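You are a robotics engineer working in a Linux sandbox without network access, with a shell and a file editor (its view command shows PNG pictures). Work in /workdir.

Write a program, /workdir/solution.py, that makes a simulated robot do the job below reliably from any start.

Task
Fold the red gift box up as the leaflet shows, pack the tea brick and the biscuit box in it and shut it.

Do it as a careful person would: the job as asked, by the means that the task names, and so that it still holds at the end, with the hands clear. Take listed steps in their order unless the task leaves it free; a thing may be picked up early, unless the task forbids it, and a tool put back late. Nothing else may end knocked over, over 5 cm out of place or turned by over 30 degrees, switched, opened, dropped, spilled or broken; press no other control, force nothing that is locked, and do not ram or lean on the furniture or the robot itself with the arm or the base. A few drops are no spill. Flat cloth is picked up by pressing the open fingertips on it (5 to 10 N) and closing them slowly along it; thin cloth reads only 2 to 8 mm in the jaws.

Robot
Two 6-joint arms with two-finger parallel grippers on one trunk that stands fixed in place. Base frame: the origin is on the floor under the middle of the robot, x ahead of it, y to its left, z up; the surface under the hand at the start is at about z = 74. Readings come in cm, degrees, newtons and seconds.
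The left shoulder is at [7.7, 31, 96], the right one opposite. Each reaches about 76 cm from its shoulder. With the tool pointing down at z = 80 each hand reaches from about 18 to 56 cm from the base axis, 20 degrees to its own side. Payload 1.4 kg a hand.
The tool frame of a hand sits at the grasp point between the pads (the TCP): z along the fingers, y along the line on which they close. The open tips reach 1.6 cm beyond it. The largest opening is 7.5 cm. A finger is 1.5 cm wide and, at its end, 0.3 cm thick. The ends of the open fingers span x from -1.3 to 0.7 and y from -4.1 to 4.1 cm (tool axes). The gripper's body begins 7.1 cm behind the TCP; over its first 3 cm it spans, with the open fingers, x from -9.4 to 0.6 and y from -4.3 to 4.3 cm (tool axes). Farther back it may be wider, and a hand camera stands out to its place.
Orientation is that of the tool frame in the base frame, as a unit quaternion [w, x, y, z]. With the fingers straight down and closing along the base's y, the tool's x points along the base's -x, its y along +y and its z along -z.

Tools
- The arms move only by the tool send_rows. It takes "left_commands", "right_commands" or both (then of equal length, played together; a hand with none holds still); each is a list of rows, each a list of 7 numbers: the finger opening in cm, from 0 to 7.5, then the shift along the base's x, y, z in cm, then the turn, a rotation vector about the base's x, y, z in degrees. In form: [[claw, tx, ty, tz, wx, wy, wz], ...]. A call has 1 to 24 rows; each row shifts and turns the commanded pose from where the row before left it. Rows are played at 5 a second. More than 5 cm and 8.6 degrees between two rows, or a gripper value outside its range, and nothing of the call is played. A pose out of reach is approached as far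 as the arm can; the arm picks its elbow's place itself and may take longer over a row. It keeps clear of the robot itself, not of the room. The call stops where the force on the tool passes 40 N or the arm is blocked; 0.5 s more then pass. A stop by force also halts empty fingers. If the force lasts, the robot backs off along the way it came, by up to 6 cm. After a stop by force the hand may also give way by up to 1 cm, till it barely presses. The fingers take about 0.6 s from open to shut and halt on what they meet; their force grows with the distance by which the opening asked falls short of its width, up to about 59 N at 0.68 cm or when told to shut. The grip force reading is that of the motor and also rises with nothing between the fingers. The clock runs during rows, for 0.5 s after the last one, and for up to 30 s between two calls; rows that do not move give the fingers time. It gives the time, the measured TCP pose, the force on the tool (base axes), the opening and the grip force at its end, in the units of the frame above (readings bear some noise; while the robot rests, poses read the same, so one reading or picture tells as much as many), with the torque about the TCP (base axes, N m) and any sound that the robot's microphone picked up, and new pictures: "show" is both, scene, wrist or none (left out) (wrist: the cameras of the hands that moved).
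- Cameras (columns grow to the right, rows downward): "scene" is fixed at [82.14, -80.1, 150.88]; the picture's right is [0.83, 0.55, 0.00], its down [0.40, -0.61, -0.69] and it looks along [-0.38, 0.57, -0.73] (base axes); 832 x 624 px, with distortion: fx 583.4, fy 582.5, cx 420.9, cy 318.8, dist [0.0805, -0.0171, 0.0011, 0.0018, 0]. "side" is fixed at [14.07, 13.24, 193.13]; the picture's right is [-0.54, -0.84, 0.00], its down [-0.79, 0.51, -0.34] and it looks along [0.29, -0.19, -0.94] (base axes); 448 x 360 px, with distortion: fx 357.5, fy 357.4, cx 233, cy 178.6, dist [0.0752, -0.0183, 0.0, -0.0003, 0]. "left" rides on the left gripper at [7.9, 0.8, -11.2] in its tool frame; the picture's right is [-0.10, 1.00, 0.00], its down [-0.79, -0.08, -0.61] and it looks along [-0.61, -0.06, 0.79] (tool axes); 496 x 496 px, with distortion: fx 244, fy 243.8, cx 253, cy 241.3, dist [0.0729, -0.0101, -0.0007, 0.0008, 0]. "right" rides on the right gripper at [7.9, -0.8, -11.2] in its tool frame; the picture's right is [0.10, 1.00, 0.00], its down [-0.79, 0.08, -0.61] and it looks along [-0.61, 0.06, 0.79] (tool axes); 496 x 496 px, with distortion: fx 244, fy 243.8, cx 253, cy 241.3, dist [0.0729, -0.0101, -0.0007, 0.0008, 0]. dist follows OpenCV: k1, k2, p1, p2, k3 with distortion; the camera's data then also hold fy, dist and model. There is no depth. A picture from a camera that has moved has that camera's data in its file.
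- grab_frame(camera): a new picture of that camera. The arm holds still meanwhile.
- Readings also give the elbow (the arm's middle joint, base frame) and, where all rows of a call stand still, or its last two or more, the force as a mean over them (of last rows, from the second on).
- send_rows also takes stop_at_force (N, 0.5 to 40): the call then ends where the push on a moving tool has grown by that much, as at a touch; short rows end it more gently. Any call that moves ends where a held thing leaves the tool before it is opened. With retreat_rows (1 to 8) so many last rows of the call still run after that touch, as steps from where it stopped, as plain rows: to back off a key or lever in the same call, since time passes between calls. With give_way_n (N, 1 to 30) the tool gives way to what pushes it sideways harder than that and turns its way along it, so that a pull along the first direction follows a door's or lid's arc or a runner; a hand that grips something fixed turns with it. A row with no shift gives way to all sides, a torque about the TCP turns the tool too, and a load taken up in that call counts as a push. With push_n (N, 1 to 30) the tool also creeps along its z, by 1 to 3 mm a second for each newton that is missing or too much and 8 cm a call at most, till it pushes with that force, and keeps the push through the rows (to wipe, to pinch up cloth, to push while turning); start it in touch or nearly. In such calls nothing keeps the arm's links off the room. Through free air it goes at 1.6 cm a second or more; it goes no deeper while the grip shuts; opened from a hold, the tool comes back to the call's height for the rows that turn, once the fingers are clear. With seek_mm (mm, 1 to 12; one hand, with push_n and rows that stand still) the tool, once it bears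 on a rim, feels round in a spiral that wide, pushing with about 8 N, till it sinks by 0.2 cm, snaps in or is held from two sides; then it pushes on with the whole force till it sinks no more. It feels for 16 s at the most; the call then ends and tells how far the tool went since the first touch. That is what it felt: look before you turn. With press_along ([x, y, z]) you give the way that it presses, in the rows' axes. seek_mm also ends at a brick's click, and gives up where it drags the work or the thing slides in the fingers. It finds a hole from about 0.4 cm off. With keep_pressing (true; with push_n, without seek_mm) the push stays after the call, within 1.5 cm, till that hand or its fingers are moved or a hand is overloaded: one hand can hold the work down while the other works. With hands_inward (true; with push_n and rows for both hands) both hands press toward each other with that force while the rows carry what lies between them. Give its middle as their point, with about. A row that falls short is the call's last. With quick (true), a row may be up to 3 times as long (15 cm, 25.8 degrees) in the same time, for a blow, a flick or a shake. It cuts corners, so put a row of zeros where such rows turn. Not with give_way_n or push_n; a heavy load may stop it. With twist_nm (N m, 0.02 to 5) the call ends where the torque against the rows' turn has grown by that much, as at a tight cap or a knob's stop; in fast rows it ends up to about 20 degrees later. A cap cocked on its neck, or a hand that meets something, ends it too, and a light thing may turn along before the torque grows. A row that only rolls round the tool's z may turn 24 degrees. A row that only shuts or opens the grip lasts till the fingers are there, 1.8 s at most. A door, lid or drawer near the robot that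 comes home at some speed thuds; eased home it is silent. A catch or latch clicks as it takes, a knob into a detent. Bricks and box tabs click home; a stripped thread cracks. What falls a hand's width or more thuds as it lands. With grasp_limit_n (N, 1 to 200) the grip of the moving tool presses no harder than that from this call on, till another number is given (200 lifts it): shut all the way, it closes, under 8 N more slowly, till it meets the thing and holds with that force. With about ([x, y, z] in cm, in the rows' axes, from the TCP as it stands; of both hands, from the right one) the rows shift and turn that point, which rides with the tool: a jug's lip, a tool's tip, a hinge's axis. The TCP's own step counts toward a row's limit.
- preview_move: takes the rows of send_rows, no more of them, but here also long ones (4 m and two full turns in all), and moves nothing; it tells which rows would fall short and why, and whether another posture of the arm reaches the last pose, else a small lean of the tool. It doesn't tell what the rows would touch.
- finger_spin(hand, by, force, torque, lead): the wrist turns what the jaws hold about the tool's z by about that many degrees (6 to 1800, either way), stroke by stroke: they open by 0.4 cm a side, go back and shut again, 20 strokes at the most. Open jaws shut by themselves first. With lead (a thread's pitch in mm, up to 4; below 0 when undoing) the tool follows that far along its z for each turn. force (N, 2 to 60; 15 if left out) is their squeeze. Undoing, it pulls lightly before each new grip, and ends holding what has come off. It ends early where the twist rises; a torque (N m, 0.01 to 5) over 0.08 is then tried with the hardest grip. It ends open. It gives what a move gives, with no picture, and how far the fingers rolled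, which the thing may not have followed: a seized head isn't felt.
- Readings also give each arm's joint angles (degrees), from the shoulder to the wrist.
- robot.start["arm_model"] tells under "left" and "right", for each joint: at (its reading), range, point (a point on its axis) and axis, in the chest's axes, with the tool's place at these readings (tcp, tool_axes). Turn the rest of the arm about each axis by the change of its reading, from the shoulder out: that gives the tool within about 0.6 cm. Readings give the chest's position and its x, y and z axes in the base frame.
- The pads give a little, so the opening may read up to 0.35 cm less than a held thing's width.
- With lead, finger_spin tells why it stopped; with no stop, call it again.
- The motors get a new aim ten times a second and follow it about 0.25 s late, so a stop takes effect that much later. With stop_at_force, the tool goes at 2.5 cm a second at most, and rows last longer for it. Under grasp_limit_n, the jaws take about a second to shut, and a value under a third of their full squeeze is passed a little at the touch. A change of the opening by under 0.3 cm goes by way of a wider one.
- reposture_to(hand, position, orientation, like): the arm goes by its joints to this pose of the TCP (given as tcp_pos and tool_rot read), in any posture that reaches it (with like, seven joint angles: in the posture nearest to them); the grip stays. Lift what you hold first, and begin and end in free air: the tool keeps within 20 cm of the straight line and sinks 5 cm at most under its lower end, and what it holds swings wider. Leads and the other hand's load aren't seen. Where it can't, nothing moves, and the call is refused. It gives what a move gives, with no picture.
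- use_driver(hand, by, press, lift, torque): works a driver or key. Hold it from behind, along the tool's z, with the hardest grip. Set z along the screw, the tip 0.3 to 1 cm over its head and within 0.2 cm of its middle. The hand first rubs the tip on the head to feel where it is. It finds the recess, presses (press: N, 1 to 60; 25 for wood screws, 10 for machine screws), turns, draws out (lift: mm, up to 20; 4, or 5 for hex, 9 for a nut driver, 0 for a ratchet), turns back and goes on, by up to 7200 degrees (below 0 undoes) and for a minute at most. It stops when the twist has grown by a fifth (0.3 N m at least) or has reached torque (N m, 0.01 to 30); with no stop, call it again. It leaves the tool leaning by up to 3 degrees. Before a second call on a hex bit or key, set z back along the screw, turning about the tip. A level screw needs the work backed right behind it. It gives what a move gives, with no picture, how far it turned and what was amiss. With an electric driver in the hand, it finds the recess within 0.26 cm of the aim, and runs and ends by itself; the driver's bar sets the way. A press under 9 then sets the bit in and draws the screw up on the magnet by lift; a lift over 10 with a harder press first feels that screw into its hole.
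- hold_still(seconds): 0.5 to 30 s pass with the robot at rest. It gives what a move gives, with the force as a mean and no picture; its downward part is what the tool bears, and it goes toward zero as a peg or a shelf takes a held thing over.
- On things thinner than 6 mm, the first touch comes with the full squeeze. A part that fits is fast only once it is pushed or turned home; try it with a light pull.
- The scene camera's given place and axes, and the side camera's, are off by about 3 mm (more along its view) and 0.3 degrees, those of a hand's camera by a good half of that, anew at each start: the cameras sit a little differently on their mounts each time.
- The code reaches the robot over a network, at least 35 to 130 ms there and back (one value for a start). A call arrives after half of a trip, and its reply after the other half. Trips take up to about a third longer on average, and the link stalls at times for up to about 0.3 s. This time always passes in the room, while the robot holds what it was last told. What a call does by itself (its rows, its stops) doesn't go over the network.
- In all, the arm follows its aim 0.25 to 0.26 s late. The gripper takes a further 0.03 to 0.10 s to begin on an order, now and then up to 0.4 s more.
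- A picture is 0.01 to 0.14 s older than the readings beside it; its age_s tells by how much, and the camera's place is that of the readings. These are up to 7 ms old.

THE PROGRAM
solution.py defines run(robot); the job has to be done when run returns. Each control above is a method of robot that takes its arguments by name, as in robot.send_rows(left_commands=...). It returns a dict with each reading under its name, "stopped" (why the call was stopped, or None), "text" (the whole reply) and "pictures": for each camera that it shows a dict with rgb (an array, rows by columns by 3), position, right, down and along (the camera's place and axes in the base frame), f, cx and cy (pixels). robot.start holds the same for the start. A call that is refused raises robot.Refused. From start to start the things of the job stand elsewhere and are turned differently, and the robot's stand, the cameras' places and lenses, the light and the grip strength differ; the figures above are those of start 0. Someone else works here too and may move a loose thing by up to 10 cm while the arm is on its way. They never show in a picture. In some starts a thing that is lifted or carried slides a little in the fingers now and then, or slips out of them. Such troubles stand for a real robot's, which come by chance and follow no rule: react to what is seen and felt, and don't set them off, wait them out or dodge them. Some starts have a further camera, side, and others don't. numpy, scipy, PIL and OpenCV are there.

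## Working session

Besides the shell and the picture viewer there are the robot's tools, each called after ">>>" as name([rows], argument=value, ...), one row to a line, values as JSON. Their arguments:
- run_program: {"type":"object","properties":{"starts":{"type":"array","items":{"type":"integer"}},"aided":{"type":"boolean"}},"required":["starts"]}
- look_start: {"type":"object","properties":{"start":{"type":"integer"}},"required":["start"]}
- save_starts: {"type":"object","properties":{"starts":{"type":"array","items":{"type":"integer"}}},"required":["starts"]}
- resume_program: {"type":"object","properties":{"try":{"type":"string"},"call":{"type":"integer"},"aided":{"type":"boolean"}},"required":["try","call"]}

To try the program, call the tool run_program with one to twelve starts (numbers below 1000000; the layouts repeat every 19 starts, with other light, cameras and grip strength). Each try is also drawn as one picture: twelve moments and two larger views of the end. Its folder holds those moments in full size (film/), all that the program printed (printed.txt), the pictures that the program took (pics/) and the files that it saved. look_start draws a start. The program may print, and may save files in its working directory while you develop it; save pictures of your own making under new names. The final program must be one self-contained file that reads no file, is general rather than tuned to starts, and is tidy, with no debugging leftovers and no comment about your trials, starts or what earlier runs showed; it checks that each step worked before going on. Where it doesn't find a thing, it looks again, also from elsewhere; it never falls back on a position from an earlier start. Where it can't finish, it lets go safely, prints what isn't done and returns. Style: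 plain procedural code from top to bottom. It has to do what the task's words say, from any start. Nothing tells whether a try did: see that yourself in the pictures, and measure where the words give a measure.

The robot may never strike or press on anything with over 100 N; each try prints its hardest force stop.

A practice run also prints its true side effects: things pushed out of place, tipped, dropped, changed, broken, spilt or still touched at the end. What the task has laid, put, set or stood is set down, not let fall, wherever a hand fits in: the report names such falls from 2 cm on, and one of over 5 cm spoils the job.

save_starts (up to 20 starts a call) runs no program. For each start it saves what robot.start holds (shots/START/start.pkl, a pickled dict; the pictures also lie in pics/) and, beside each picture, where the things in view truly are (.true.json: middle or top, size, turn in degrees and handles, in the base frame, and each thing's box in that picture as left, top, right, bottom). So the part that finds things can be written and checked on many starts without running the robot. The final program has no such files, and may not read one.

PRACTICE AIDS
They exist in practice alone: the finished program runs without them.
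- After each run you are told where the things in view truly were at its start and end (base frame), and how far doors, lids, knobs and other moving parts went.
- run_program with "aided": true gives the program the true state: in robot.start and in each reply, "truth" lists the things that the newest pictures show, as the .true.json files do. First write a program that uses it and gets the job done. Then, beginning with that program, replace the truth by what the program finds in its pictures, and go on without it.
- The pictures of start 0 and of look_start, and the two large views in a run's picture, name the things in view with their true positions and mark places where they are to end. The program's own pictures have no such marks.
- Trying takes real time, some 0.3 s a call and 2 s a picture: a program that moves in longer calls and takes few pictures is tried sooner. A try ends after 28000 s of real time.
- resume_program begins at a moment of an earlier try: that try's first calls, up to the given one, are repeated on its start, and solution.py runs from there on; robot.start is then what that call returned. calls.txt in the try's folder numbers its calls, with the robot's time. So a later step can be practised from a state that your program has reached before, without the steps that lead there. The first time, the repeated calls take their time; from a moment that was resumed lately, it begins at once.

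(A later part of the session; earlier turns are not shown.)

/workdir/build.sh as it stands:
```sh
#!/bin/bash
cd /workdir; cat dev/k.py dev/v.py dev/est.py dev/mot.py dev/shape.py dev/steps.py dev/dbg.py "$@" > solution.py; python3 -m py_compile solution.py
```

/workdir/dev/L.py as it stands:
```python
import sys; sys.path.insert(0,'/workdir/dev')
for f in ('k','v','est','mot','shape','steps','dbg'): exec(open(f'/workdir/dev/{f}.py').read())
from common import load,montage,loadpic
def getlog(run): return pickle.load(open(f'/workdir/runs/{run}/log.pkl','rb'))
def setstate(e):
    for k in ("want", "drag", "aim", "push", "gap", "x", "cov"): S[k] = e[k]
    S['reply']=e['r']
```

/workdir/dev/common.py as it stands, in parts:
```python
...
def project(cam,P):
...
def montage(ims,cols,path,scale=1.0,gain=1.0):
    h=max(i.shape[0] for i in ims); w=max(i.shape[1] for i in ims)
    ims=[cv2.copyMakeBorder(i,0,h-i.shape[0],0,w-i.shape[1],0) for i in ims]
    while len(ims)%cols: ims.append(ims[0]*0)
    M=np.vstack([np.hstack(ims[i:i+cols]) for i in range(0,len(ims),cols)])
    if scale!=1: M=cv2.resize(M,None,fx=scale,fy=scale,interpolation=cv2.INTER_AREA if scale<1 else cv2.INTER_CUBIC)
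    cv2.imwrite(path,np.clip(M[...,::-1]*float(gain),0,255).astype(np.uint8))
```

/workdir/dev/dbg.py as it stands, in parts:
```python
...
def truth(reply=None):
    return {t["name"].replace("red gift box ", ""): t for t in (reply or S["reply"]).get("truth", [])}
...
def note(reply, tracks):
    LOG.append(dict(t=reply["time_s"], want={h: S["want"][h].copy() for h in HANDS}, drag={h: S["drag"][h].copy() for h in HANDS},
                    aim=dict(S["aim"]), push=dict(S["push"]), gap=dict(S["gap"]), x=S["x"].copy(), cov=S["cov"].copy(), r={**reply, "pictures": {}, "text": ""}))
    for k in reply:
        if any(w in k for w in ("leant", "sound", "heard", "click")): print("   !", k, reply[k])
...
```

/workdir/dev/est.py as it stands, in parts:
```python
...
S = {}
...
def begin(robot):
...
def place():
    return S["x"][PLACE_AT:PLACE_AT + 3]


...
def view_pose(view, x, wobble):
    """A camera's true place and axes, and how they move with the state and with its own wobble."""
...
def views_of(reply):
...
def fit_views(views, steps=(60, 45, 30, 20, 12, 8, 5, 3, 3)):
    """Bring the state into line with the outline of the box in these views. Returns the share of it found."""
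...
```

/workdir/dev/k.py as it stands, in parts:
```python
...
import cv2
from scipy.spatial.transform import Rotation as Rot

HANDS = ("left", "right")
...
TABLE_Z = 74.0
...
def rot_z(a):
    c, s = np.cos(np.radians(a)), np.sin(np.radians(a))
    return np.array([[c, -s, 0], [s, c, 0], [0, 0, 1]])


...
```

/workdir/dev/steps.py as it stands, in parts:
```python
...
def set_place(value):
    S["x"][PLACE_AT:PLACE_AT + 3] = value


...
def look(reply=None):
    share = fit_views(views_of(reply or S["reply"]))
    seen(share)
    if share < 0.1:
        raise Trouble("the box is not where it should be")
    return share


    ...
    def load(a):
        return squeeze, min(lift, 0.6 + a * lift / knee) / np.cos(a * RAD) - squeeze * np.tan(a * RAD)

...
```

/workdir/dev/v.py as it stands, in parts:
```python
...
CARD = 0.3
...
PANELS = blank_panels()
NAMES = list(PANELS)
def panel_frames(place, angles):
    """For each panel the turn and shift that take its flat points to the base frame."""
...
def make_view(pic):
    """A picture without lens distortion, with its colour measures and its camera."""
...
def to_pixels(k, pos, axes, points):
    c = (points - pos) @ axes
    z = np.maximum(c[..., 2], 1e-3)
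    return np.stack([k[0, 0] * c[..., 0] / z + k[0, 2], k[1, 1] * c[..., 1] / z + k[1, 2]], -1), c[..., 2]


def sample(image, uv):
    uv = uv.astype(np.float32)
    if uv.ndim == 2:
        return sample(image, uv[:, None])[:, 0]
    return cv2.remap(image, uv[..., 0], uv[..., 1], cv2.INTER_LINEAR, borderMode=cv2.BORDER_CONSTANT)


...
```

>>> resume_program(try="048_start11", call=190, aided=true)

```text
start 11: the program ran to its end; ended at 681 s after 130 calls; force stops 0; side effects: none; picture: runs/058_start11/film.png
truly, at the start (base frame, cm): red gift box middle [37.1, 5.5, 74.1], turned -77.0 degrees; tea brick middle [39.8, 43.6, 75.0], turned 19.0 degrees; red gift box inside top [37.5, 5.6, 74.3], turned -77.0 degrees; biscuit box middle [48.0, -23.2, 74.9], turned -136.0 degrees; red gift box left inner wall middle [32.4, 25.1, 74.1], turned to 0.0 degrees (shut 90.0, open 0.0); red gift box left wall top middle [33.2, 21.7, 74.1], turned to 0.0 degrees (shut 90.0, open 0.0); red gift box right inner wall middle [41.7, -14.2, 74.1], turned to 0.0 degrees (shut 90.0, open 0.0); red gift box left outer wall middle [34.1, 18.2, 74.1], turned to -0.0 degrees (shut 90.0, open 0.0); red gift box left front ear middle [25.5, 15.2, 74.1], turned to -0.0 degrees (shut 90.0, open 0.0); red gift box right wall top middle [40.9, -10.8, 74.1], turned to 0.0 degrees (shut 90.0, open 0.0); red gift box right front ear middle [31.1, -8.4, 74.1], turned to -0.0 degrees (shut 90.0, open 0.0); red gift box left back ear middle [43.1, 19.4, 74.1], turned to 0.0 degrees (shut 90.0, open 0.0)
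truly, at the end (base frame, cm): red gift box middle [37.3, 11.1, 74.1], turned -99.0 degrees; tea brick middle [38.3, 14.1, 75.3], turned -9.0 degrees; red gift box inside top [37.7, 11.1, 74.3], turned -99.0 degrees; biscuit box middle [37.3, 7.5, 75.2], turned 171.0 degrees; red gift box left wall top middle [38.8, 20.6, 80.6], turned to 93.4 degrees (shut 90.0, open 0.0); red gift box right wall top middle [35.9, 1.7, 80.7], turned to 83.4 degrees (shut 90.0, open 0.0); red gift box left front ear middle [35.4, 21.1, 77.4], turned to 89.5 degrees (shut 90.0, open 0.0); red gift box left outer wall middle [38.8, 20.9, 77.4], turned to 89.6 degrees (shut 90.0, open 0.0); red gift box left inner wall middle [38.7, 20.2, 77.4], turned to 85.9 degrees (shut 90.0, open 0.0); red gift box right outer wall middle [35.9, 1.4, 77.4], turned to 89.6 degrees (shut 90.0, open 0.0); red gift box left lid wing middle [39.3, 19.3, 78.0], turned to 97.3 degrees (shut 90.0, open 0.0); red gift box right back ear middle [39.4, 1.2, 77.5], turned to 89.5 degrees (shut 90.0, open 0.0); red gift box right inner wall middle [36.0, 2.1, 77.5], turned to 95.9 degrees (shut 90.0, open 0.0); red gift box right lid wing middle [36.8, 2.7, 78.0], turned to 97.2 degrees (shut 90.0, open 0.0); red gift box right front ear middle [32.5, 2.2, 77.4], turned to 89.5 degrees (shut 90.0, open 0.0); red gift box left back ear middle [42.3, 20.0, 77.5], turned to 89.5 degrees (shut 90.0, open 0.0)
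truly, parts that move: red gift box left inner wall turns from 90 (shut) to 0 (open) degrees: 0 at the start, 0 to 96.3 on the way, 85.9 at the end; red gift box left wall top turns from 90 (shut) to 0 (open) degrees: 0 at the start, 0 to 99 on the way, 93.4 at the end; red gift box right inner wall turns from 90 (shut) to 0 (open) degrees: 0 at the start, 0 to 107.5 on the way, 95.9 at the end; red gift box left outer wall turns from 90 (shut) to 0 (open) degrees: -0 at the start, -0.1 to 90.4 on the way, 89.6 at the end; red gift box left front ear turns from 90 (shut) to 0 (open) degrees: -0 at the start, -0 to 91.2 on the way, 89.5 at the end; red gift box right wall top turns from 90 (shut) to 0 (open) degrees: 0 at the start, 0 to 99 on the way, 83.4 at the end; red gift box right front ear turns from 90 (shut) to 0 (open) degrees: -0 at the start, -0 to 91.9 on the way, 89.5 at the end; red gift box left back ear turns from 90 (shut) to 0 (open) degrees: 0 at the start, 0 to 92 on the way, 89.5 at the end
1 LBe 94/? Lt 15/? Li 3/12 RFe 91/90 RBe 95/90 Ro 91/90 Rt 90/82 Ri 90/99
   ! heard click, click
#230 look 0.48 [38.4 10.9 -1. ] ([38.4, 10.8], -1.0, 0) F 90/? B 88/? LFe 88/90 LBe 94/90 Lo 90/90 Lt 90/93 Li 90/86 RFe 91/90 RBe 95/90 Ro 91/90 Rt 90/82 Ri 90/97
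tea brick (array([0.59, 2.85, 1.3 ]), -2.0)
biscuit box (array([ 0.51, -3.85,  1.2 ]), 179.0)
#253 look 0.47 [38.4 10.9 -1. ] ([38.4, 10.8], -1.0, 0) F 90/? B 88/? LFe 88/90 LBe 94/90 Lo 91/90 Lt 90/93 Li 90/86 RFe 91/90 RBe 95/90 Ro 91/90 Rt 90/82 Ri 90/97
#270 look 0.47 [38.7 10.8  0.3] ([38.6, 10.7], 1.0, 0) F 90/? B 86/? LFe 88/90 LBe 94/90 Lo 91/90 Lt 90/93 Li 90/86 Lw 99/98 RFe 91/90 RBe 95/90 Ro 91/90 Rt 90/83 Ri 90/96
#287 look 0.43 [38.8 10.8 -0.9] ([38.7, 10.8], -1.0, 0) F 90/? B 86/? LFe 88/90 LBe 94/90 Lo 91/90 Lt 90/94 Li 90/86 Lw 99/98 RFe 91/90 RBe 95/90 Ro 91/90 Rt 90/83 Ri 90/96 Rw 99/98
#303 look 0.25 [38.9 10.9 -1.1] ([38.9, 11.0], -1.0, 0) F 90/? B 86/? tuck 52/? LFe 88/90 LBe 94/90 Lo 91/90 Lt 90/94 Li 90/86 Lw 99/97 RFe 91/90 RBe 95/90 Ro 91/90 Rt 90/83 Ri 90/96 Rw 99/98
 #306 l [ 4.  -1.5 18. ] [-0.4 -0.1 -0.2] [ 0.  0. -4.] F [ 4. -1.  5.] g4.55 tuck=92 lid=14 B=85 F=89
 #307 l [ 2.2 -1.5 16.6] [-0.3 -0.  -0.4] [ 1. -0. -5.] F [ 2. -1.  6.] g3.84 tuck=103 lid=23 B=85 F=89
 #308 l [ 0.2 -1.5 14.8] [ 0.3  0.  -0.3] [ 3. -0. -5.] F [ 2. -1.  5.] g4.23 tuck=113 lid=31 B=85 F=89
 #310 l [-1.3 -1.5 12.8] [ 0.4  0.3 -0.1] [ 5. -0. -5.] F [-1.  0.  4.] g3.81 tuck=115 lid=47 B=85 F=89
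 #311 l [-2.1 -1.5 11.3] [0.3 0.5 0.1] [ 6. -0. -5.] F [-2. -1.  3.] g3.81 tuck=115 lid=57 B=85 F=89
 #312 l [-2.6 -1.5  9.9] [ 0.3  0.5 -0.1] [ 6. -0. -4.] F [-5. -1.  5.] g4.05 tuck=115 lid=67 B=85 F=89
 #313 l [-2.7 -1.5  8.4] [ 0.5  0.5 -0.1] [ 6.  0. -2.] F [-5. -1.  4.] g4.34 tuck=115 lid=76 F=89 B=85
 #314 l [-4.3 -1.7  8.3] [-0.4  0.4 -0.8] [-1. -0. -4.] F [ 0. -0.  1.] g4.40 tuck=90 lid=87 F=89 B=85
 #315 l [-5.1 -1.5  8.4] [-0.1  0.4 -0.7] [-1.  0. -4.] F [-3.  1.  2.] g5.99 lid=91 tuck=88 F=87 B=85
 #316 l [-5.2 -1.5  7.5] [ 0.1  0.4 -0.3] [-0. -0. -7.] F [-3.  1.  8.] g5.96 lid=97 tuck=82 F=87 B=85
 #318 l [-4.7 -1.5 10.1] [ 0.1  0.1 -0. ] [0. 0. 0.] F [-0. -0. -1.] g5.98 lid=97 tuck=82 F=87 B=85
#320 look 0.69 [37.4 11.1 -8.8] ([37.3, 11.1], -9.0, 0) F 90/? B 86/? lid 94/? tuck 90/? LFe 88/90 LBe 94/90 Lo 91/90 Lt 90/93 Li 90/86 Lw 99/97 RFe 91/90 RBe 95/90 Ro 91/90 Rt 90/83 Ri 90/96 Rw 99/97
Lt=93.4 Rt=83.4 LFe=89.5 Lo=89.6 Li=85.9 Ro=89.6 Lw=97.3 RBe=89.5 Ri=95.9 Rw=97.2 RFe=89.5 LBe=89.5
```

```bash
cd /workdir
python3 -c "
from PIL import Image
import glob
f=sorted(glob.glob('runs/058_start11/pics/*.png'))[-3:]; print(f)
ims=[Image.open(x) for x in f]
W=sum(int(i.width*400/i.height) for i in ims); o=Image.new('RGB',(W,400)); x=0
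for i in ims: j=i.resize((int(i.width*400/i.height),400)); o.paste(j,(x,0)); x+=j.width
o.save('/tmp/m.png')"
cat > /tmp/w1.py <<'E'
exec(open('/workdir/dev/L.py').read())
L=pickle.load(open('/workdir/runs/058_start11/log.pkl','rb'))
for i in range(303,321):
    e=L[i-1]; T=truth(e['r']); setstate(e)
    print(i,T['red gift box']['centre'][:2],T['red gift box']['yaw']+90,e['r']['stopped'] or '',end=' | ')
E
python3 /tmp/w1.py
```

```text
['runs/058_start11/pics/370_left.png', 'runs/058_start11/pics/370_right.png', 'runs/058_start11/pics/370_scene.png']
303 [38.9, 11.0] -1.0  | 304 [38.9, 11.0] -1.0  | 305 [38.9, 11.0] -1.0  | 306 [38.9, 11.0] -1.0  | 307 [38.9, 11.0] -1.0  | 308 [38.9, 11.0] -1.0  | 309 [39.0, 11.1] -3.0 stopped in row 3 (left hand): the held thing left the tool; the commanded pose is now the measured one | 310 [39.0, 11.1] -3.0  | 311 [39.0, 11.1] -4.0  | 312 [38.9, 11.2] -4.0  | 313 [39.1, 11.1] -5.0  | 314 [37.9, 11.1] -7.0  | 315 [37.3, 11.1] -9.0  | 316 [37.3, 11.1] -9.0  | 317 [37.3, 11.1] -9.0  | 318 [37.3, 11.1] -9.0  | 319 [37.3, 11.1] -9.0  | 320 [37.3, 11.1] -9.0  | 
```

View /tmp/m.png

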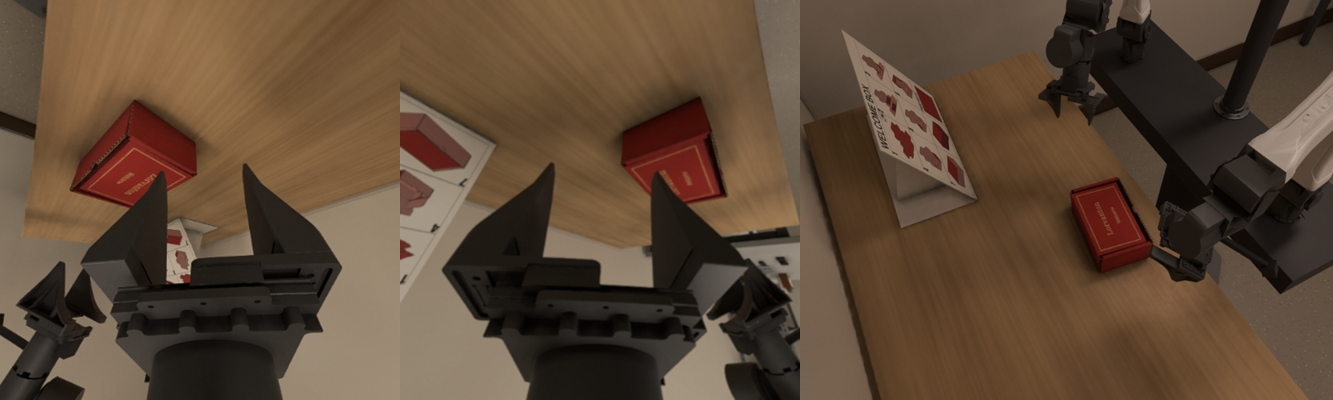

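```bash
cd /workdir && cat dev/common.py && cat > /tmp/td.py <<'E'
exec(open('/workdir/dev/L.py').read())
import common
tiles=[]
xs=np.arange(95,10,-0.4); ys=np.arange(62,-62,-0.4)
G=np.stack([*np.meshgrid(xs,ys,indexing='ij'),np.full((len(xs),len(ys)),74.0)],-1)
for st in range(19):
    r=load(st); v=make_view(r['pictures']['scene'])
    uv,_=to_pixels(v['k'],v['pos'],v['axes'],G)
    im=sample(v['rgb'],uv); im=np.clip(im*(150/np.percentile(im,90)),0,255).astype(np.uint8)
    fr=panel_frames((38.3,11,0),{})
    for n in NAMES:
        R,t=fr[n]; p=np.array(PANELS[n][3])@R[:,:2].T+t
        cv2.polylines(im,[np.int32(np.c_[(62-p[:,1])/.4,(95-p[:,0])/.4])],True,(0,255,255),1)
    cv2.putText(im,'%d %s'%(st,np.round(v['pos']).astype(int)),(3,12),0,.4,(255,255,255))
    tiles.append(im)
tiles.append(tiles[0]*0)
cv2.imwrite('/tmp/m.png',np.vstack([np.hstack(tiles[i:i+5]) for i in range(0,20,5)])[...,::-1])
print([t['name'] for t in common.truth(0).values() if 'gift' not in t['name']])
E
python3 /tmp/td.py
```

```text
import pickle, json, numpy as np, cv2
def load(s):
    return pickle.load(open(f'/workdir/shots/{s}/start.pkl','rb'))
def truth(s):
    out={}
    import glob
    for f in glob.glob(f'/workdir/shots/{s}/pics/*.true.json'):
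        for t in json.load(open(f))['things']:
            out[t['name']]=t
    return out
def project(cam,P):
    P=np.asarray(P,float)
    d=P-np.asarray(cam['position'])
    x=d@np.asarray(cam['right']); y=d@np.asarray(cam['down']); z=d@np.asarray(cam['along'])
    z=np.maximum(z,1e-3)
    x=x/z;y=y/z
    k1,k2,p1,p2,k3=cam.get('dist',[0]*5)
    r2=np.minimum(x*x+y*y,4)
    g=1+k1*r2+k2*r2*r2+k3*r2**3
    xd=x*g+2*p1*x*y+p2*(r2+2*x*x)
    yd=y*g+p1*(r2+2*y*y)+2*p2*x*y
    return np.stack([cam['f']*xd+cam['cx'],cam.get('fy',cam['f'])*yd+cam['cy']],-1)
def topdown(cam,z=74.2,x0=5,x1=90,y0=-65,y1=65,s=5):
    xs=np.arange(x1,x0,-1/s); ys=np.arange(y1,y0,-1/s)
    X,Y=np.meshgrid(xs,ys,indexing='ij')
    uv=project(cam,np.stack([X,Y,np.full_like(X,z)],-1)).astype(np.float32)
    return cv2.remap(cam['rgb'],uv[...,0],uv[...,1],cv2.INTER_CUBIC)
def loadpic(path):
    cam=json.load(open(path+'.json'))
    cam={k:(np.array(v) if isinstance(v,list) else v) for k,v in cam.items()}
    cam['rgb']=cv2.imread(path+'.png')[...,::-1].copy()
    return cam
def montage(ims,cols,path,scale=1.0,gain=1.0):
    h=max(i.shape[0] for i in ims); w=max(i.shape[1] for i in ims)
    ims=[cv2.copyMakeBorder(i,0,h-i.shape[0],0,w-i.shape[1],0) for i in ims]
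    while len(ims)%cols: ims.append(ims[0]*0)
    M=np.vstack([np.hstack(ims[i:i+cols]) for i in range(0,len(ims),cols)])
    if scale!=1: M=cv2.resize(M,None,fx=scale,fy=scale,interpolation=cv2.INTER_AREA if scale<1 else cv2.INTER_CUBIC)
    cv2.imwrite(path,np.clip(M[...,::-1]*float(gain),0,255).astype(np.uint8))
['tea brick', 'biscuit box']
```

View /tmp/m.png

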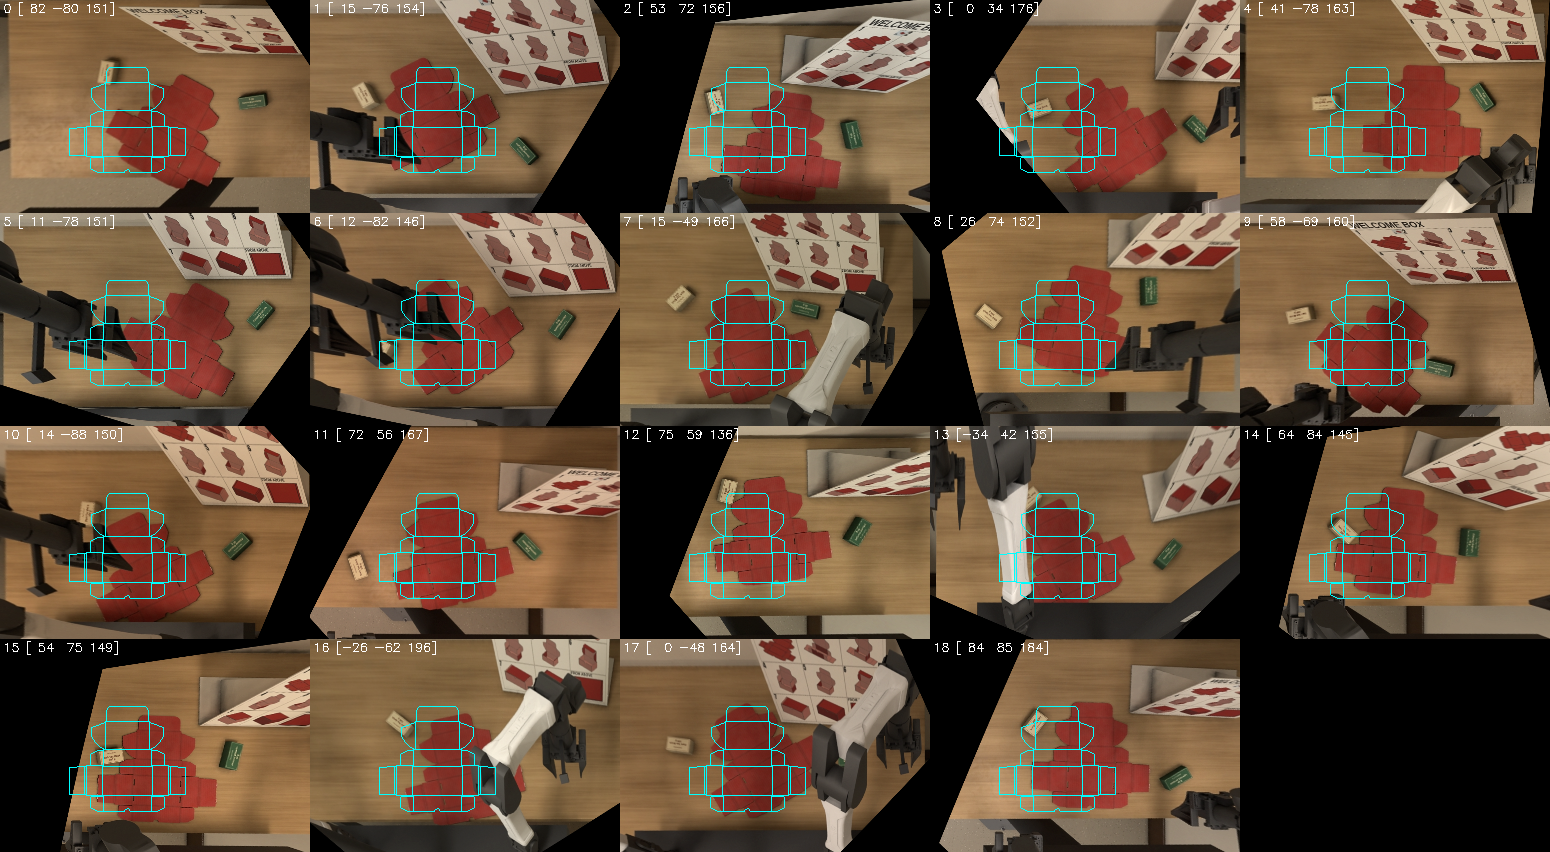

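```bash
cd /workdir && cat > /tmp/col.py <<'E'
exec(open('/workdir/dev/L.py').read())
import common
crops=[];rows=[]
for st in range(19):
    r=load(st); T=common.truth(st)
    for cam,pic in r['pictures'].items():
        v=make_view(pic)
        tj=json.load(open(glob.glob(f'/workdir/shots/{st}/pics/*{cam}.true.json')[0]))['things'] if 0 else None
        for name,size in (('tea brick',(9,5.2,2)),('biscuit box',(10.5,4.8,1.9))):
            if name not in T: continue
            t=T[name]; c=np.array(t['centre']); 
            g=np.stack([*np.meshgrid(np.arange(-10,10,.2),np.arange(-8,8,.2)),np.zeros((80,100))],-1)
            uv,z=to_pixels(v['k'],v['pos'],v['axes'],g@rot_z(t['yaw']).T+[c[0],c[1],76])
            h,w=v['red'].shape
            if z.min()<5 or uv[20:60,20:80].min()<0 or uv[20:60,20:80,0].max()>w or uv[20:60,20:80,1].max()>h: continue
            im=sample(v['rgb'],uv); crops.append((name,cam,cv2.putText(im.copy(),'%d%s'%(st,cam[:2]),(0,9),0,.33,(255,255,255))))
crops.sort(key=lambda c:(c[0],c[1]))
montage([c[2] for c in crops],14,'/tmp/m.png',1.05,1.3); print(len(crops))
E
sed -i 's/^import common/import common,json,glob/' /tmp/col.py; python3 /tmp/col.py; python3 -c "
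import json;print([t for t in json.load(open('/workdir/shots/0/pics/000_scene.true.json'))['things'] if 'gift' not in t['name']])"
```

```text
121
[{'name': 'tea brick', 'centre': [66.3, 18.3, 75.0], 'size': [9.0, 5.2, 2.0], 'yaw': -11.0, 'tilt': 0, 'foot_top_z': [74.0, 76.0], 'box': [599, 234, 655, 274]}, {'name': 'biscuit box', 'centre': [54.4, -39.0, 74.9], 'size': [10.5, 4.8, 1.9], 'yaw': 98.0, 'tilt': 0, 'foot_top_z': [74.0, 75.9], 'box': [390, 397, 447, 467]}]
```

View /tmp/m.png

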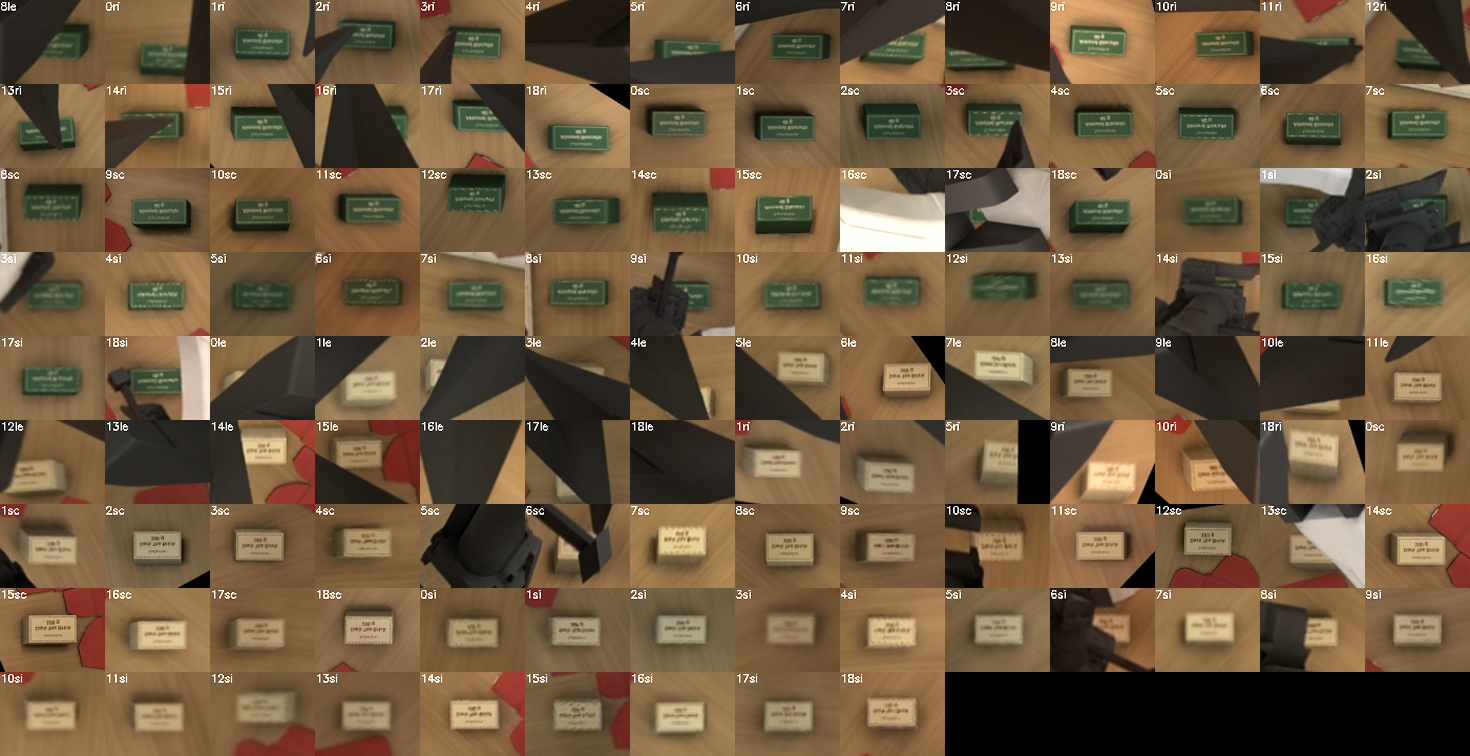

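```bash
cd /workdir && cat > /tmp/col2.py <<'E'
exec(open('/workdir/dev/L.py').read())
import common,json,glob
for st in range(19):
    T=common.truth(st); r=load(st)
    print(st,[(T[n]['centre'],T[n]['size'],T[n]['yaw'],T[n]['tilt']) for n in ('tea brick','biscuit box') if n in T], sorted(r['pictures']) if len(r['pictures'])!=4 else '')
for st in (12,8):
    r=load(st); T=common.truth(st)['biscuit box']; p=r['pictures']['scene']; uv=common.project(p,np.array(T['centre']))
    print(uv,[t['box'] for t in json.load(open(glob.glob(f'/workdir/shots/{st}/pics/*scene.true.json')[0]))['things'] if t['name']=='biscuit box'])
    u,v=uv.astype(int); cv2.imwrite('/tmp/c%d.png'%st,cv2.resize(p['rgb'][v-40:v+40,u-50:u+50,::-1],None,fx=4,fy=4))
cv2.imwrite('/tmp/m.png',np.hstack([cv2.imread('/tmp/c12.png'),cv2.imread('/tmp/c8.png')]))
E
python3 /tmp/col2.py
```

```text
0 [([66.3, 18.3, 75.0], [9.0, 5.2, 2.0], -11.0, 0), ([54.4, -39.0, 74.9], [10.5, 4.8, 1.9], 98.0, 0)] 
1 [([56.5, 37.4, 75.0], [9.0, 5.2, 2.0], 28.0, 0), ([34.8, -24.4, 74.9], [10.5, 4.8, 1.9], 43.0, 0)] 
2 [([54.2, 25.2, 75.0], [9.0, 5.2, 2.0], 13.0, 0), ([41.6, -28.9, 74.9], [10.5, 4.8, 1.9], -167.0, 0)] 
3 [([51.1, 18.2, 75.0], [9.0, 5.2, 2.0], -71.0, 0), ([43.1, -44.6, 74.9], [10.5, 4.8, 1.9], -135.0, 0)] 
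4 [([53.0, 26.4, 75.0], [9.0, 5.2, 2.0], 94.0, 0), ([55.5, -35.3, 74.9], [10.5, 4.8, 1.9], 35.0, 0)] 
5 [([53.1, 30.5, 75.0], [9.0, 5.2, 2.0], 125.0, 0), ([53.8, -42.8, 74.9], [10.5, 4.8, 1.9], -41.0, 0)] 
6 [([39.5, 30.7, 75.0], [9.0, 5.2, 2.0], 150.0, 0), ([49.9, -39.5, 74.9], [10.5, 4.8, 1.9], 144.0, 0)] 
7 [([59.4, 36.2, 75.0], [9.0, 5.2, 2.0], 136.0, 0), ([55.5, -12.6, 74.9], [10.5, 4.8, 1.9], 76.0, 0)] 
8 [([53.3, 38.9, 75.0], [9.0, 5.2, 2.0], 52.0, 0), ([63.0, -24.3, 74.9], [10.5, 4.8, 1.9], -179.0, 0)] 
9 [([54.3, 36.8, 75.0], [9.0, 5.2, 2.0], 102.0, 0), ([33.3, -18.0, 74.9], [10.5, 4.8, 1.9], -103.0, 0)] 
10 [([58.8, 24.4, 75.0], [9.0, 5.2, 2.0], -6.0, 0), ([46.7, -33.5, 74.9], [10.5, 4.8, 1.9], 134.0, 0)] 
11 [([39.8, 43.6, 75.0], [9.0, 5.2, 2.0], 19.0, 0), ([48.0, -23.2, 74.9], [10.5, 4.8, 1.9], -136.0, 0)] 
12 [([68.8, 19.1, 75.0], [9.0, 5.2, 2.0], 165.0, 0), ([52.6, -33.0, 74.9], [10.5, 4.8, 1.9], 148.0, 0)] 
13 [([64.1, 23.3, 75.0], [9.0, 5.2, 2.0], 131.0, 0), ([43.3, -32.0, 74.9], [10.5, 4.8, 1.9], 141.0, 0)] 
14 [([53.2, 23.1, 75.0], [9.0, 5.2, 2.0], -133.0, 0), ([48.5, -25.9, 74.9], [10.5, 4.8, 1.9], 175.0, 0)] 
15 [([48.7, 19.1, 75.0], [9.0, 5.2, 2.0], -80.0, 0), ([49.3, -28.4, 74.9], [10.5, 4.8, 1.9], -14.0, 0)] 
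16 [([60.4, 24.1, 75.0], [9.0, 5.2, 2.0], 52.0, 0), ([55.7, -26.4, 74.9], [10.5, 4.8, 1.9], -47.0, 0)] 
17 [([52.3, 37.4, 75.0], [9.0, 5.2, 2.0], 82.0, 0), ([48.9, -27.9, 74.9], [10.5, 4.8, 1.9], 1.0, 0)] 
18 [([61.8, 20.9, 75.0], [9.0, 5.2, 2.0], 143.0, 0), ([39.8, -35.1, 74.9], [10.5, 4.8, 1.9], -59.0, 0)] 
[337.75 262.24] [[301, 254, 370, 284]]
[359.9  227.59] [[329, 215, 386, 243]]
```

View /tmp/m.png

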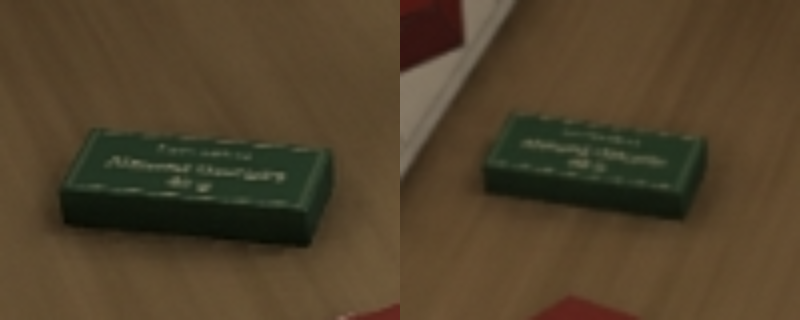

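```bash
cd /workdir && cat > /tmp/col3.py <<'E'
exec(open('/workdir/dev/L.py').read())
import common,json,glob
out={}
for st in range(19):
    r=load(st); T=common.truth(st)
    for cam in ('scene','side'):
        v=make_view(r['pictures'][cam])
        for name,size in (('tea brick',(9,5.2,2)),('biscuit box',(10.5,4.8,1.9))):
            t=T[name]; c=np.array(t['centre'])
            X,Y=np.meshgrid(np.arange(-10,10,.2),np.arange(-8,8,.2)); g=np.stack([X,Y,0*X],-1)
            uv,z=to_pixels(v['k'],v['pos'],v['axes'],g@rot_z(t['yaw']).T+[c[0],c[1],76])
            f=np.stack([sample(v[k],uv) for k in ('red','warm','light')],-1)
            i=(abs(X)<3.5)&(abs(Y)<1.8); o=(abs(X)>8)|(abs(Y)>6)
            a,b=np.median(f[i],0),np.median(f[o],0)
            if a[2]<30 or b[2]<50 or b[1]<.12 or (name[0]=='t' and a[1]<.06): continue
            wood=o&(f[...,0]<.28)&(f[...,2]>50)
            out.setdefault(name,[]).append([*(a[:2]-b[:2]),np.log(a[2]/b[2]),*b,*(1.48*np.median(abs(f[wood][:,:2]-b[:2]),0))])
        if cam=='scene':
            p=T['red gift box']['centre']; uv,_=to_pixels(v['k'],v['pos'],v['axes'],np.array([p]))
np.set_printoptions(precision=3)
for n,v in out.items(): print(n,len(v),'dred dwarm dlog | wood red warm light | sd'); print(np.percentile(v,[0,10,50,90,100],axis=0))
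E
python3 /tmp/col3.py
```

```text
tea brick 35 dred dwarm dlog | wood red warm light | sd
[[ -0.074  -0.07   -1.174   0.087   0.169  87.403   0.003   0.004]
 [ -0.063  -0.068   0.237   0.11    0.183  92.664   0.004   0.005]
 [ -0.057  -0.062   0.286   0.133   0.207 101.753   0.005   0.007]
 [ -0.053  -0.056   0.337   0.149   0.224 119.817   0.007   0.011]
 [ -0.041  -0.04    0.406   0.163   0.243 128.319   0.01    0.021]]
biscuit box 35 dred dwarm dlog | wood red warm light | sd
[[ -0.276  -0.104  -0.797   0.071   0.127  67.356   0.004   0.005]
 [ -0.245  -0.04   -0.548   0.109   0.174  91.805   0.004   0.006]
 [ -0.226  -0.029  -0.44    0.127   0.207 101.976   0.005   0.007]
 [ -0.177  -0.018  -0.385   0.139   0.224 116.681   0.013   0.022]
 [ -0.084   0.053  -0.317   0.195   0.254 130.137   0.033   0.121]]
```

```bash
cd /workdir && cat > dev/find.py <<'E'

# ---------------------------------------------------------------- finding things on the table
ITEMS = {"tea brick": np.array([9.0, 5.2, 2.0]), "biscuit box": np.array([10.5, 4.8, 1.9])}
CELL = 0.5
MAP_X, MAP_Y = np.meshgrid(np.arange(10, 90, CELL), np.arange(-62, 62, CELL), indexing="ij")
CORNERS = np.array([[x, y, z] for x in (-0.5, 0.5) for y in (-0.5, 0.5) for z in (-0.5, 0.5)])


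def camera_of(view):
    return view["k"], *view_pose(view, S["x"], np.zeros(6))[:2]


def from_above(view, image, height):
    """An image laid out on the map of the table; zero where the camera does not look."""
    uv, depth = to_pixels(*camera_of(view), np.stack([MAP_X, MAP_Y, np.full_like(MAP_X, TABLE_Z + height)], -1))
    return sample(image, np.clip(uv, -50, 5000)) * (depth > 3)


def evidence(view, name):
    """For each pixel: 1 where it has the thing's colour, -1 where it has not, 0 where the robot may hide it."""
    if "wood" not in view:
        table = (MAP_X > 27) & (MAP_X < 75) & (np.abs(MAP_Y) < 52)
        colours = np.stack([from_above(view, view[key], 0)[table] for key in ("red", "warm", "light")], 1)
        wood = (colours[:, 0] < view["level"] - 0.04) & (colours[:, 1] > view["warm level"]) & (colours[:, 2] > 50)
        view["wood"] = np.median(colours[wood], 0) if wood.sum() > 30 else np.array([0.13, 0.2, 100])
    red, warm = view["red"] - view["wood"][0], view["warm"] - view["wood"][1]
    pale, green = -(red + warm) / 0.12, 0.6 * warm - red
    if name == "tea brick":
        value = (pale - 0.5) / 0.25 - 9 * (np.abs(red - warm) > 0.07)
    elif name == "biscuit box":
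        value = (green - 0.105) / 0.04
    else:
        value = (view["red"] - view["level"]) / 0.05
    hidden = ((pale > 1.6) | (view["light"] < 14)) & (green < 0.105) & (view["red"] < view["level"])
    return (np.clip(value, -1, 1) * ~hidden).astype(np.float32)


def best_match(views, name, height, outlines, yaws):
    """The place where flat outlines agree best with the views, and the share of them that is seen there."""
    maps = np.array([from_above(view, evidence(view, name), height) for view in views])
    weights = np.array([0.6 if view["name"] in HANDS else 1.0 for view in views])[:, None, None]
    merged = np.sum(maps * weights, 0) / np.maximum(np.sum(np.abs(maps) * weights, 0), 0.6)
    half = int(max(np.abs(outline).max() for outline in outlines) * 1.2 / CELL) + 6
    best = (-np.inf, None)
    for yaw in yaws:
        inside = np.zeros((2 * half + 1, 2 * half + 1), np.uint8)
        for outline in outlines:
            cells = np.asarray(outline) @ rot_z(yaw)[:2, :2].T / CELL + half
            cv2.fillPoly(inside, [np.round(cells[:, ::-1] * 8).astype(np.int32)], 1, cv2.LINE_8, 3)
        ring = cv2.dilate(inside, np.ones((11, 11), np.uint8)) - cv2.dilate(inside, np.ones((3, 3), np.uint8))
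        kernel = (inside / inside.sum() - ring / ring.sum()) / 2
        score = cv2.filter2D(merged.astype(np.float32), -1, kernel.astype(np.float32), borderType=cv2.BORDER_CONSTANT)
        at = np.unravel_index(np.argmax(score), score.shape)
        if score[at] > best[0]:
            best = (score[at], np.array([MAP_X[at], MAP_Y[at], yaw]))
    return best


def find_blank(views):
    return best_match(views, "box", CARD, [PANELS[name][3] for name in NAMES], np.arange(-180, 180, 4))


def find_item(views, name):
    size = ITEMS[name]
    return best_match(views, name, 0.7 * size[2], [CORNERS[[0, 2, 6, 4], :2] * size[:2]], np.arange(-90, 90, 10))


def outline_score(camera, image, corners, band):
    """How well a brick with these corners fills its outline in a picture, and nothing outside it."""
    uv, depth = to_pixels(*camera, corners)
    hull = cv2.convexHull(uv.astype(np.float32))[:, 0]
    sides = np.roll(hull, -1, 0) - hull
    lengths = np.linalg.norm(sides, axis=1) + 1e-6
    outward = np.c_[sides[:, 1], -sides[:, 0]] / lengths[:, None]
    outward *= np.sign(np.sum(outward * (hull - hull.mean(0))))
    reach = np.array([-1, -0.6, -0.2, 0.2, 0.6, 1]) * max(band * camera[0][0, 0] / depth.mean(), 2.0)
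    points = hull[:, None, None] + sides[:, None, None] * np.linspace(0.04, 0.96, 16)[:, None, None]
    points = points + outward[:, None, None] * reach[:, None]
    values = sample(image, np.clip(points, -50, 5000).reshape(-1, 6, 2)).reshape(len(hull), -1, 6)
    return float(lengths @ np.mean(values * -np.sign(reach), (1, 2)) / lengths.sum())


def fit_item(views, name, pose_of, units):
    """Adjust the figures of which pose_of makes an item's middle and axes. Returns them and their score."""
    pictures = [(camera_of(view), evidence(view, name)) for view in views]

    def misfit(figures, band):
        middle, axes = pose_of(figures * units)
        corners = middle + (CORNERS * ITEMS[name]) @ axes.T
        return 0.002 * figures @ figures - np.mean([outline_score(*picture, corners, band) for picture in pictures])

    figures = np.zeros(len(units))
    for band in (1.8, 0.8, 0.35):
        simplex = figures + np.vstack([np.zeros(len(units)), np.eye(len(units))]) * band / 2
        result = minimize(misfit, figures, (band,), "Nelder-Mead", options={"initial_simplex": simplex, "xatol": 0.02, "fatol": 0.002})
        figures = result.x
    return figures * units, -result.fun


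def refine_item(views, name, spot):
    def lying(change):
        return np.r_[spot[:2] + change[:2], TABLE_Z + ITEMS[name][2] / 2], rot_z(spot[2] + change[2])

    change, score = fit_item(views, name, lying, np.array([1.0, 1.0, 10.0]))
    return score, spot + change
E
sed -i 's/^from scipy.spatial.transform/from scipy.optimize import minimize\nfrom scipy.spatial.transform/' dev/k.py
sed -i "s#dev/est.py dev/mot.py#dev/est.py dev/find.py dev/mot.py#" build.sh; sed -i "s/'est','mot'/'est','find','mot'/" dev/L.py
cat > /tmp/f1.py <<'E'
exec(open('/workdir/dev/L.py').read())
import common,time
class R: pass
wrap=lambda a:(a+90)%180-90
for st in range(19):
    r=R(); r.start=load(st); begin(r); T=common.truth(st); V=views_of(r.start)
    if len(sys.argv)>1: V=[v for v in V if v['name']!='side']
    t0=time.time(); sc,p=find_blank(V); b=T['red gift box']; tp=np.array([*b['centre'][:2],b['yaw']+90])
    out='%2d blank %.2f %s'%(st,sc,np.round(p-tp,1)); set_place(p); sh=fit_views(V); out+=' fit %.2f %s'%(sh,np.round(place()-tp,1))
    for n in ITEMS:
        sc,p=find_item(V,n); t=T[n]; e=lambda p:np.round([*(p[:2]-t['centre'][:2]),wrap(p[2]-t['yaw'])],1)
        s2,p2=refine_item([v for v in V if v['name'] not in HANDS],n,p)
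        out+=' | %.2f %s %.2f %s'%(sc,e(p),s2,e(p2))
    print(out,'%.1fs'%(time.time()-t0))
E
python3 /tmp/f1.py noside
```

```text
 0 blank 0.91 [ 0.4 -0.8  0. ] fit 0.74 [0.1 0.3 0. ] | 0.76 [-0.3  1.2 11. ] 0.33 [-0.3  3.1  1. ] | 0.89 [0.1 0.  2. ] 0.68 [0.4 0.1 0.1] 4.4s
 1 blank 0.84 [-0.6  0.4  1. ] fit 0.74 [-0.   0.3 -0.1] | 0.88 [0.  1.1 2. ] 0.52 [-0.   0.6  0.7] | 0.97 [-0.3 -0.1 -3. ] 0.81 [0.  0.1 0.4] 3.9s
 2 blank 0.90 [-0.1  0.4  0. ] fit 0.80 [ 0.1 -0.6 -0.4] | 0.92 [-0.2 -0.7 -3. ] 0.86 [ 0.1 -0.6  0.1] | 0.94 [-0.1 -0.6 -3. ] 0.76 [ 0.  -0.9  0.1] 3.5s
 3 blank 0.87 [0.4 0.2 0. ] fit 0.88 [0.2 0.1 0.3] | 0.88 [-0.1  0.3  1. ] 0.83 [0.1 0.2 1. ] | 0.90 [-0.1  0.6 -5. ] 0.62 [0.3 0.1 1.3] 3.6s
 4 blank 0.84 [ 0.5 -0.3  2. ] fit 0.89 [0.7 0.1 0.2] | 0.87 [ 1.   0.6 -4. ] 0.59 [ 0.9  0.2 -0.6] | 0.75 [ 0.5 -0.2  5. ] 0.76 [ 0.7 -0.1 -0.5] 3.4s
 5 blank 0.85 [0.7 0.5 1. ] fit 0.88 [-0.2  0.1  0.5] | 0.76 [-0.6  0.5  5. ] 0.10 [ 1.6 -0.8  3.4] | 0.96 [-0.3  0.3  1. ] 0.82 [-0.   0.1  0.6] 4.4s
 6 blank 0.82 [-0.8  0.6 -2. ] fit 0.79 [0.1 0.3 0.2] | 0.74 [0.  0.3 0. ] 0.38 [-0.6  1.6 -6.1] | 0.96 [ 0.1  0.  -4. ] 0.78 [0.3 0.1 1. ] 3.7s
 7 blank 0.90 [ 0.8  0.3 -2. ] fit 0.83 [ 0.3 -0.1  0.2] | 0.90 [ 0.1  0.3 -6. ] 0.65 [ 0.4  0.3 -0. ] | 0.95 [ 0.  -0.4  4. ] 0.77 [ 0.4 -0.2  0.4] 4.2s
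 8 blank 0.86 [ 0.  -0.4  4. ] fit 0.75 [ 0.1 -0.3  0.3] | 0.93 [ 0.2  0.1 -2. ] 0.89 [-0.  -0.  -0.3] | 0.84 [ 0.  -0.2 -1. ] 0.71 [ 0.3 -0.5 -0.4] 4.0s
 9 blank 0.90 [-0.2 -0.3  3. ] fit 0.77 [0.2 0.3 0.2] | 0.78 [-0.3  1.2 -2. ] 0.52 [-0.2  2.7 -0.5] | 0.97 [0.2 0.  3. ] 0.70 [ 0.4  0.2 -0.2] 3.6s
10 blank 0.81 [-0.2  1.  -2. ] fit 0.71 [-0.   0.1 -0.5] | 0.73 [0.2 0.6 6. ] 0.41 [0.1 0.3 0.9] | 0.96 [-0.2  0.  -4. ] 0.76 [-0.1 -0.  -0.7] 3.8s
11 blank 0.90 [-0.6 -0.5 -1. ] fit 0.82 [-0.4 -0.3  0.1] | 0.93 [-0.3 -0.1  1. ] 0.53 [-0.8 -0.3  0.3] | 0.82 [-0.5 -0.3  6. ] 0.69 [-0.5 -0.5  0.7] 3.3s
12 blank 0.78 [0.6 0.2 1. ] fit 0.86 [ 0.1 -0.2  0. ] | 0.86 [ 0.2  0.4 -5. ] 0.80 [ 0.1 -0.   0.2] | 0.81 [ 0.4  0.  -8. ] 0.75 [ 0.2 -0.3  0.5] 3.6s
13 blank 0.70 [0.5 0.5 1. ] fit 0.78 [ 0.3 -0.4 -0.2] | 0.59 [ 8.4  7.2 29. ] -0.00 [ 8.4  7.2 28.9] | 0.88 [ 0.2 -0.5 -1. ] 0.76 [ 0.4 -0.7 -0.2] 3.8s
14 blank 0.85 [ 0.5 -0.8 -1. ] fit 0.92 [ 0.  -0.5  0.4] | 0.93 [-0.2 -0.1  3. ] 0.75 [ 0.  -0.4  0.2] | 0.79 [ 0.  -0.6 -5. ] 0.74 [ 0.1 -0.7  0.4] 3.8s
15 blank 0.93 [-0.5  0.3  2. ] fit 0.93 [-0.3  0.1 -0. ] | 0.88 [-0.2 -0.1  0. ] 0.65 [-0.3 -0.  -0.7] | 0.92 [-0.8 -0.1 -6. ] 0.75 [-0.5 -0.2 -0.4] 3.6s
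16 blank 0.83 [ 1.  -0.4  4. ] fit 0.76 [ 0.3  0.5 -0. ] | 0.87 [ 0.1  0.4 -2. ] 0.80 [ 0.5  0.8 -0.2] | 0.43 [ -2.2   7.4 -83. ] 0.07 [ -1.3   6.4 -84.6] 3.7s
17 blank 0.81 [ 0.4 -1.   2. ] fit 0.87 [ 0.5 -0.  -0.1] | 0.90 [ 0.2  0.1 -2. ] 0.71 [ 0.6  0.3 -0.3] | 0.71 [-1.4 -0.6  9. ] 0.07 [ 1.2 -0.   1.8] 3.8s
18 blank 0.87 [ 1.1 -0.2  2. ] fit 0.85 [-0.2 -0.5  0.5] | 0.81 [-0.3 -0.4 -3. ] 0.58 [-0.2 -0.2  0.8] | 0.97 [-0.3 -0.4 -1. ] 0.72 [-0.2 -0.5 -0.6] 3.4s
```

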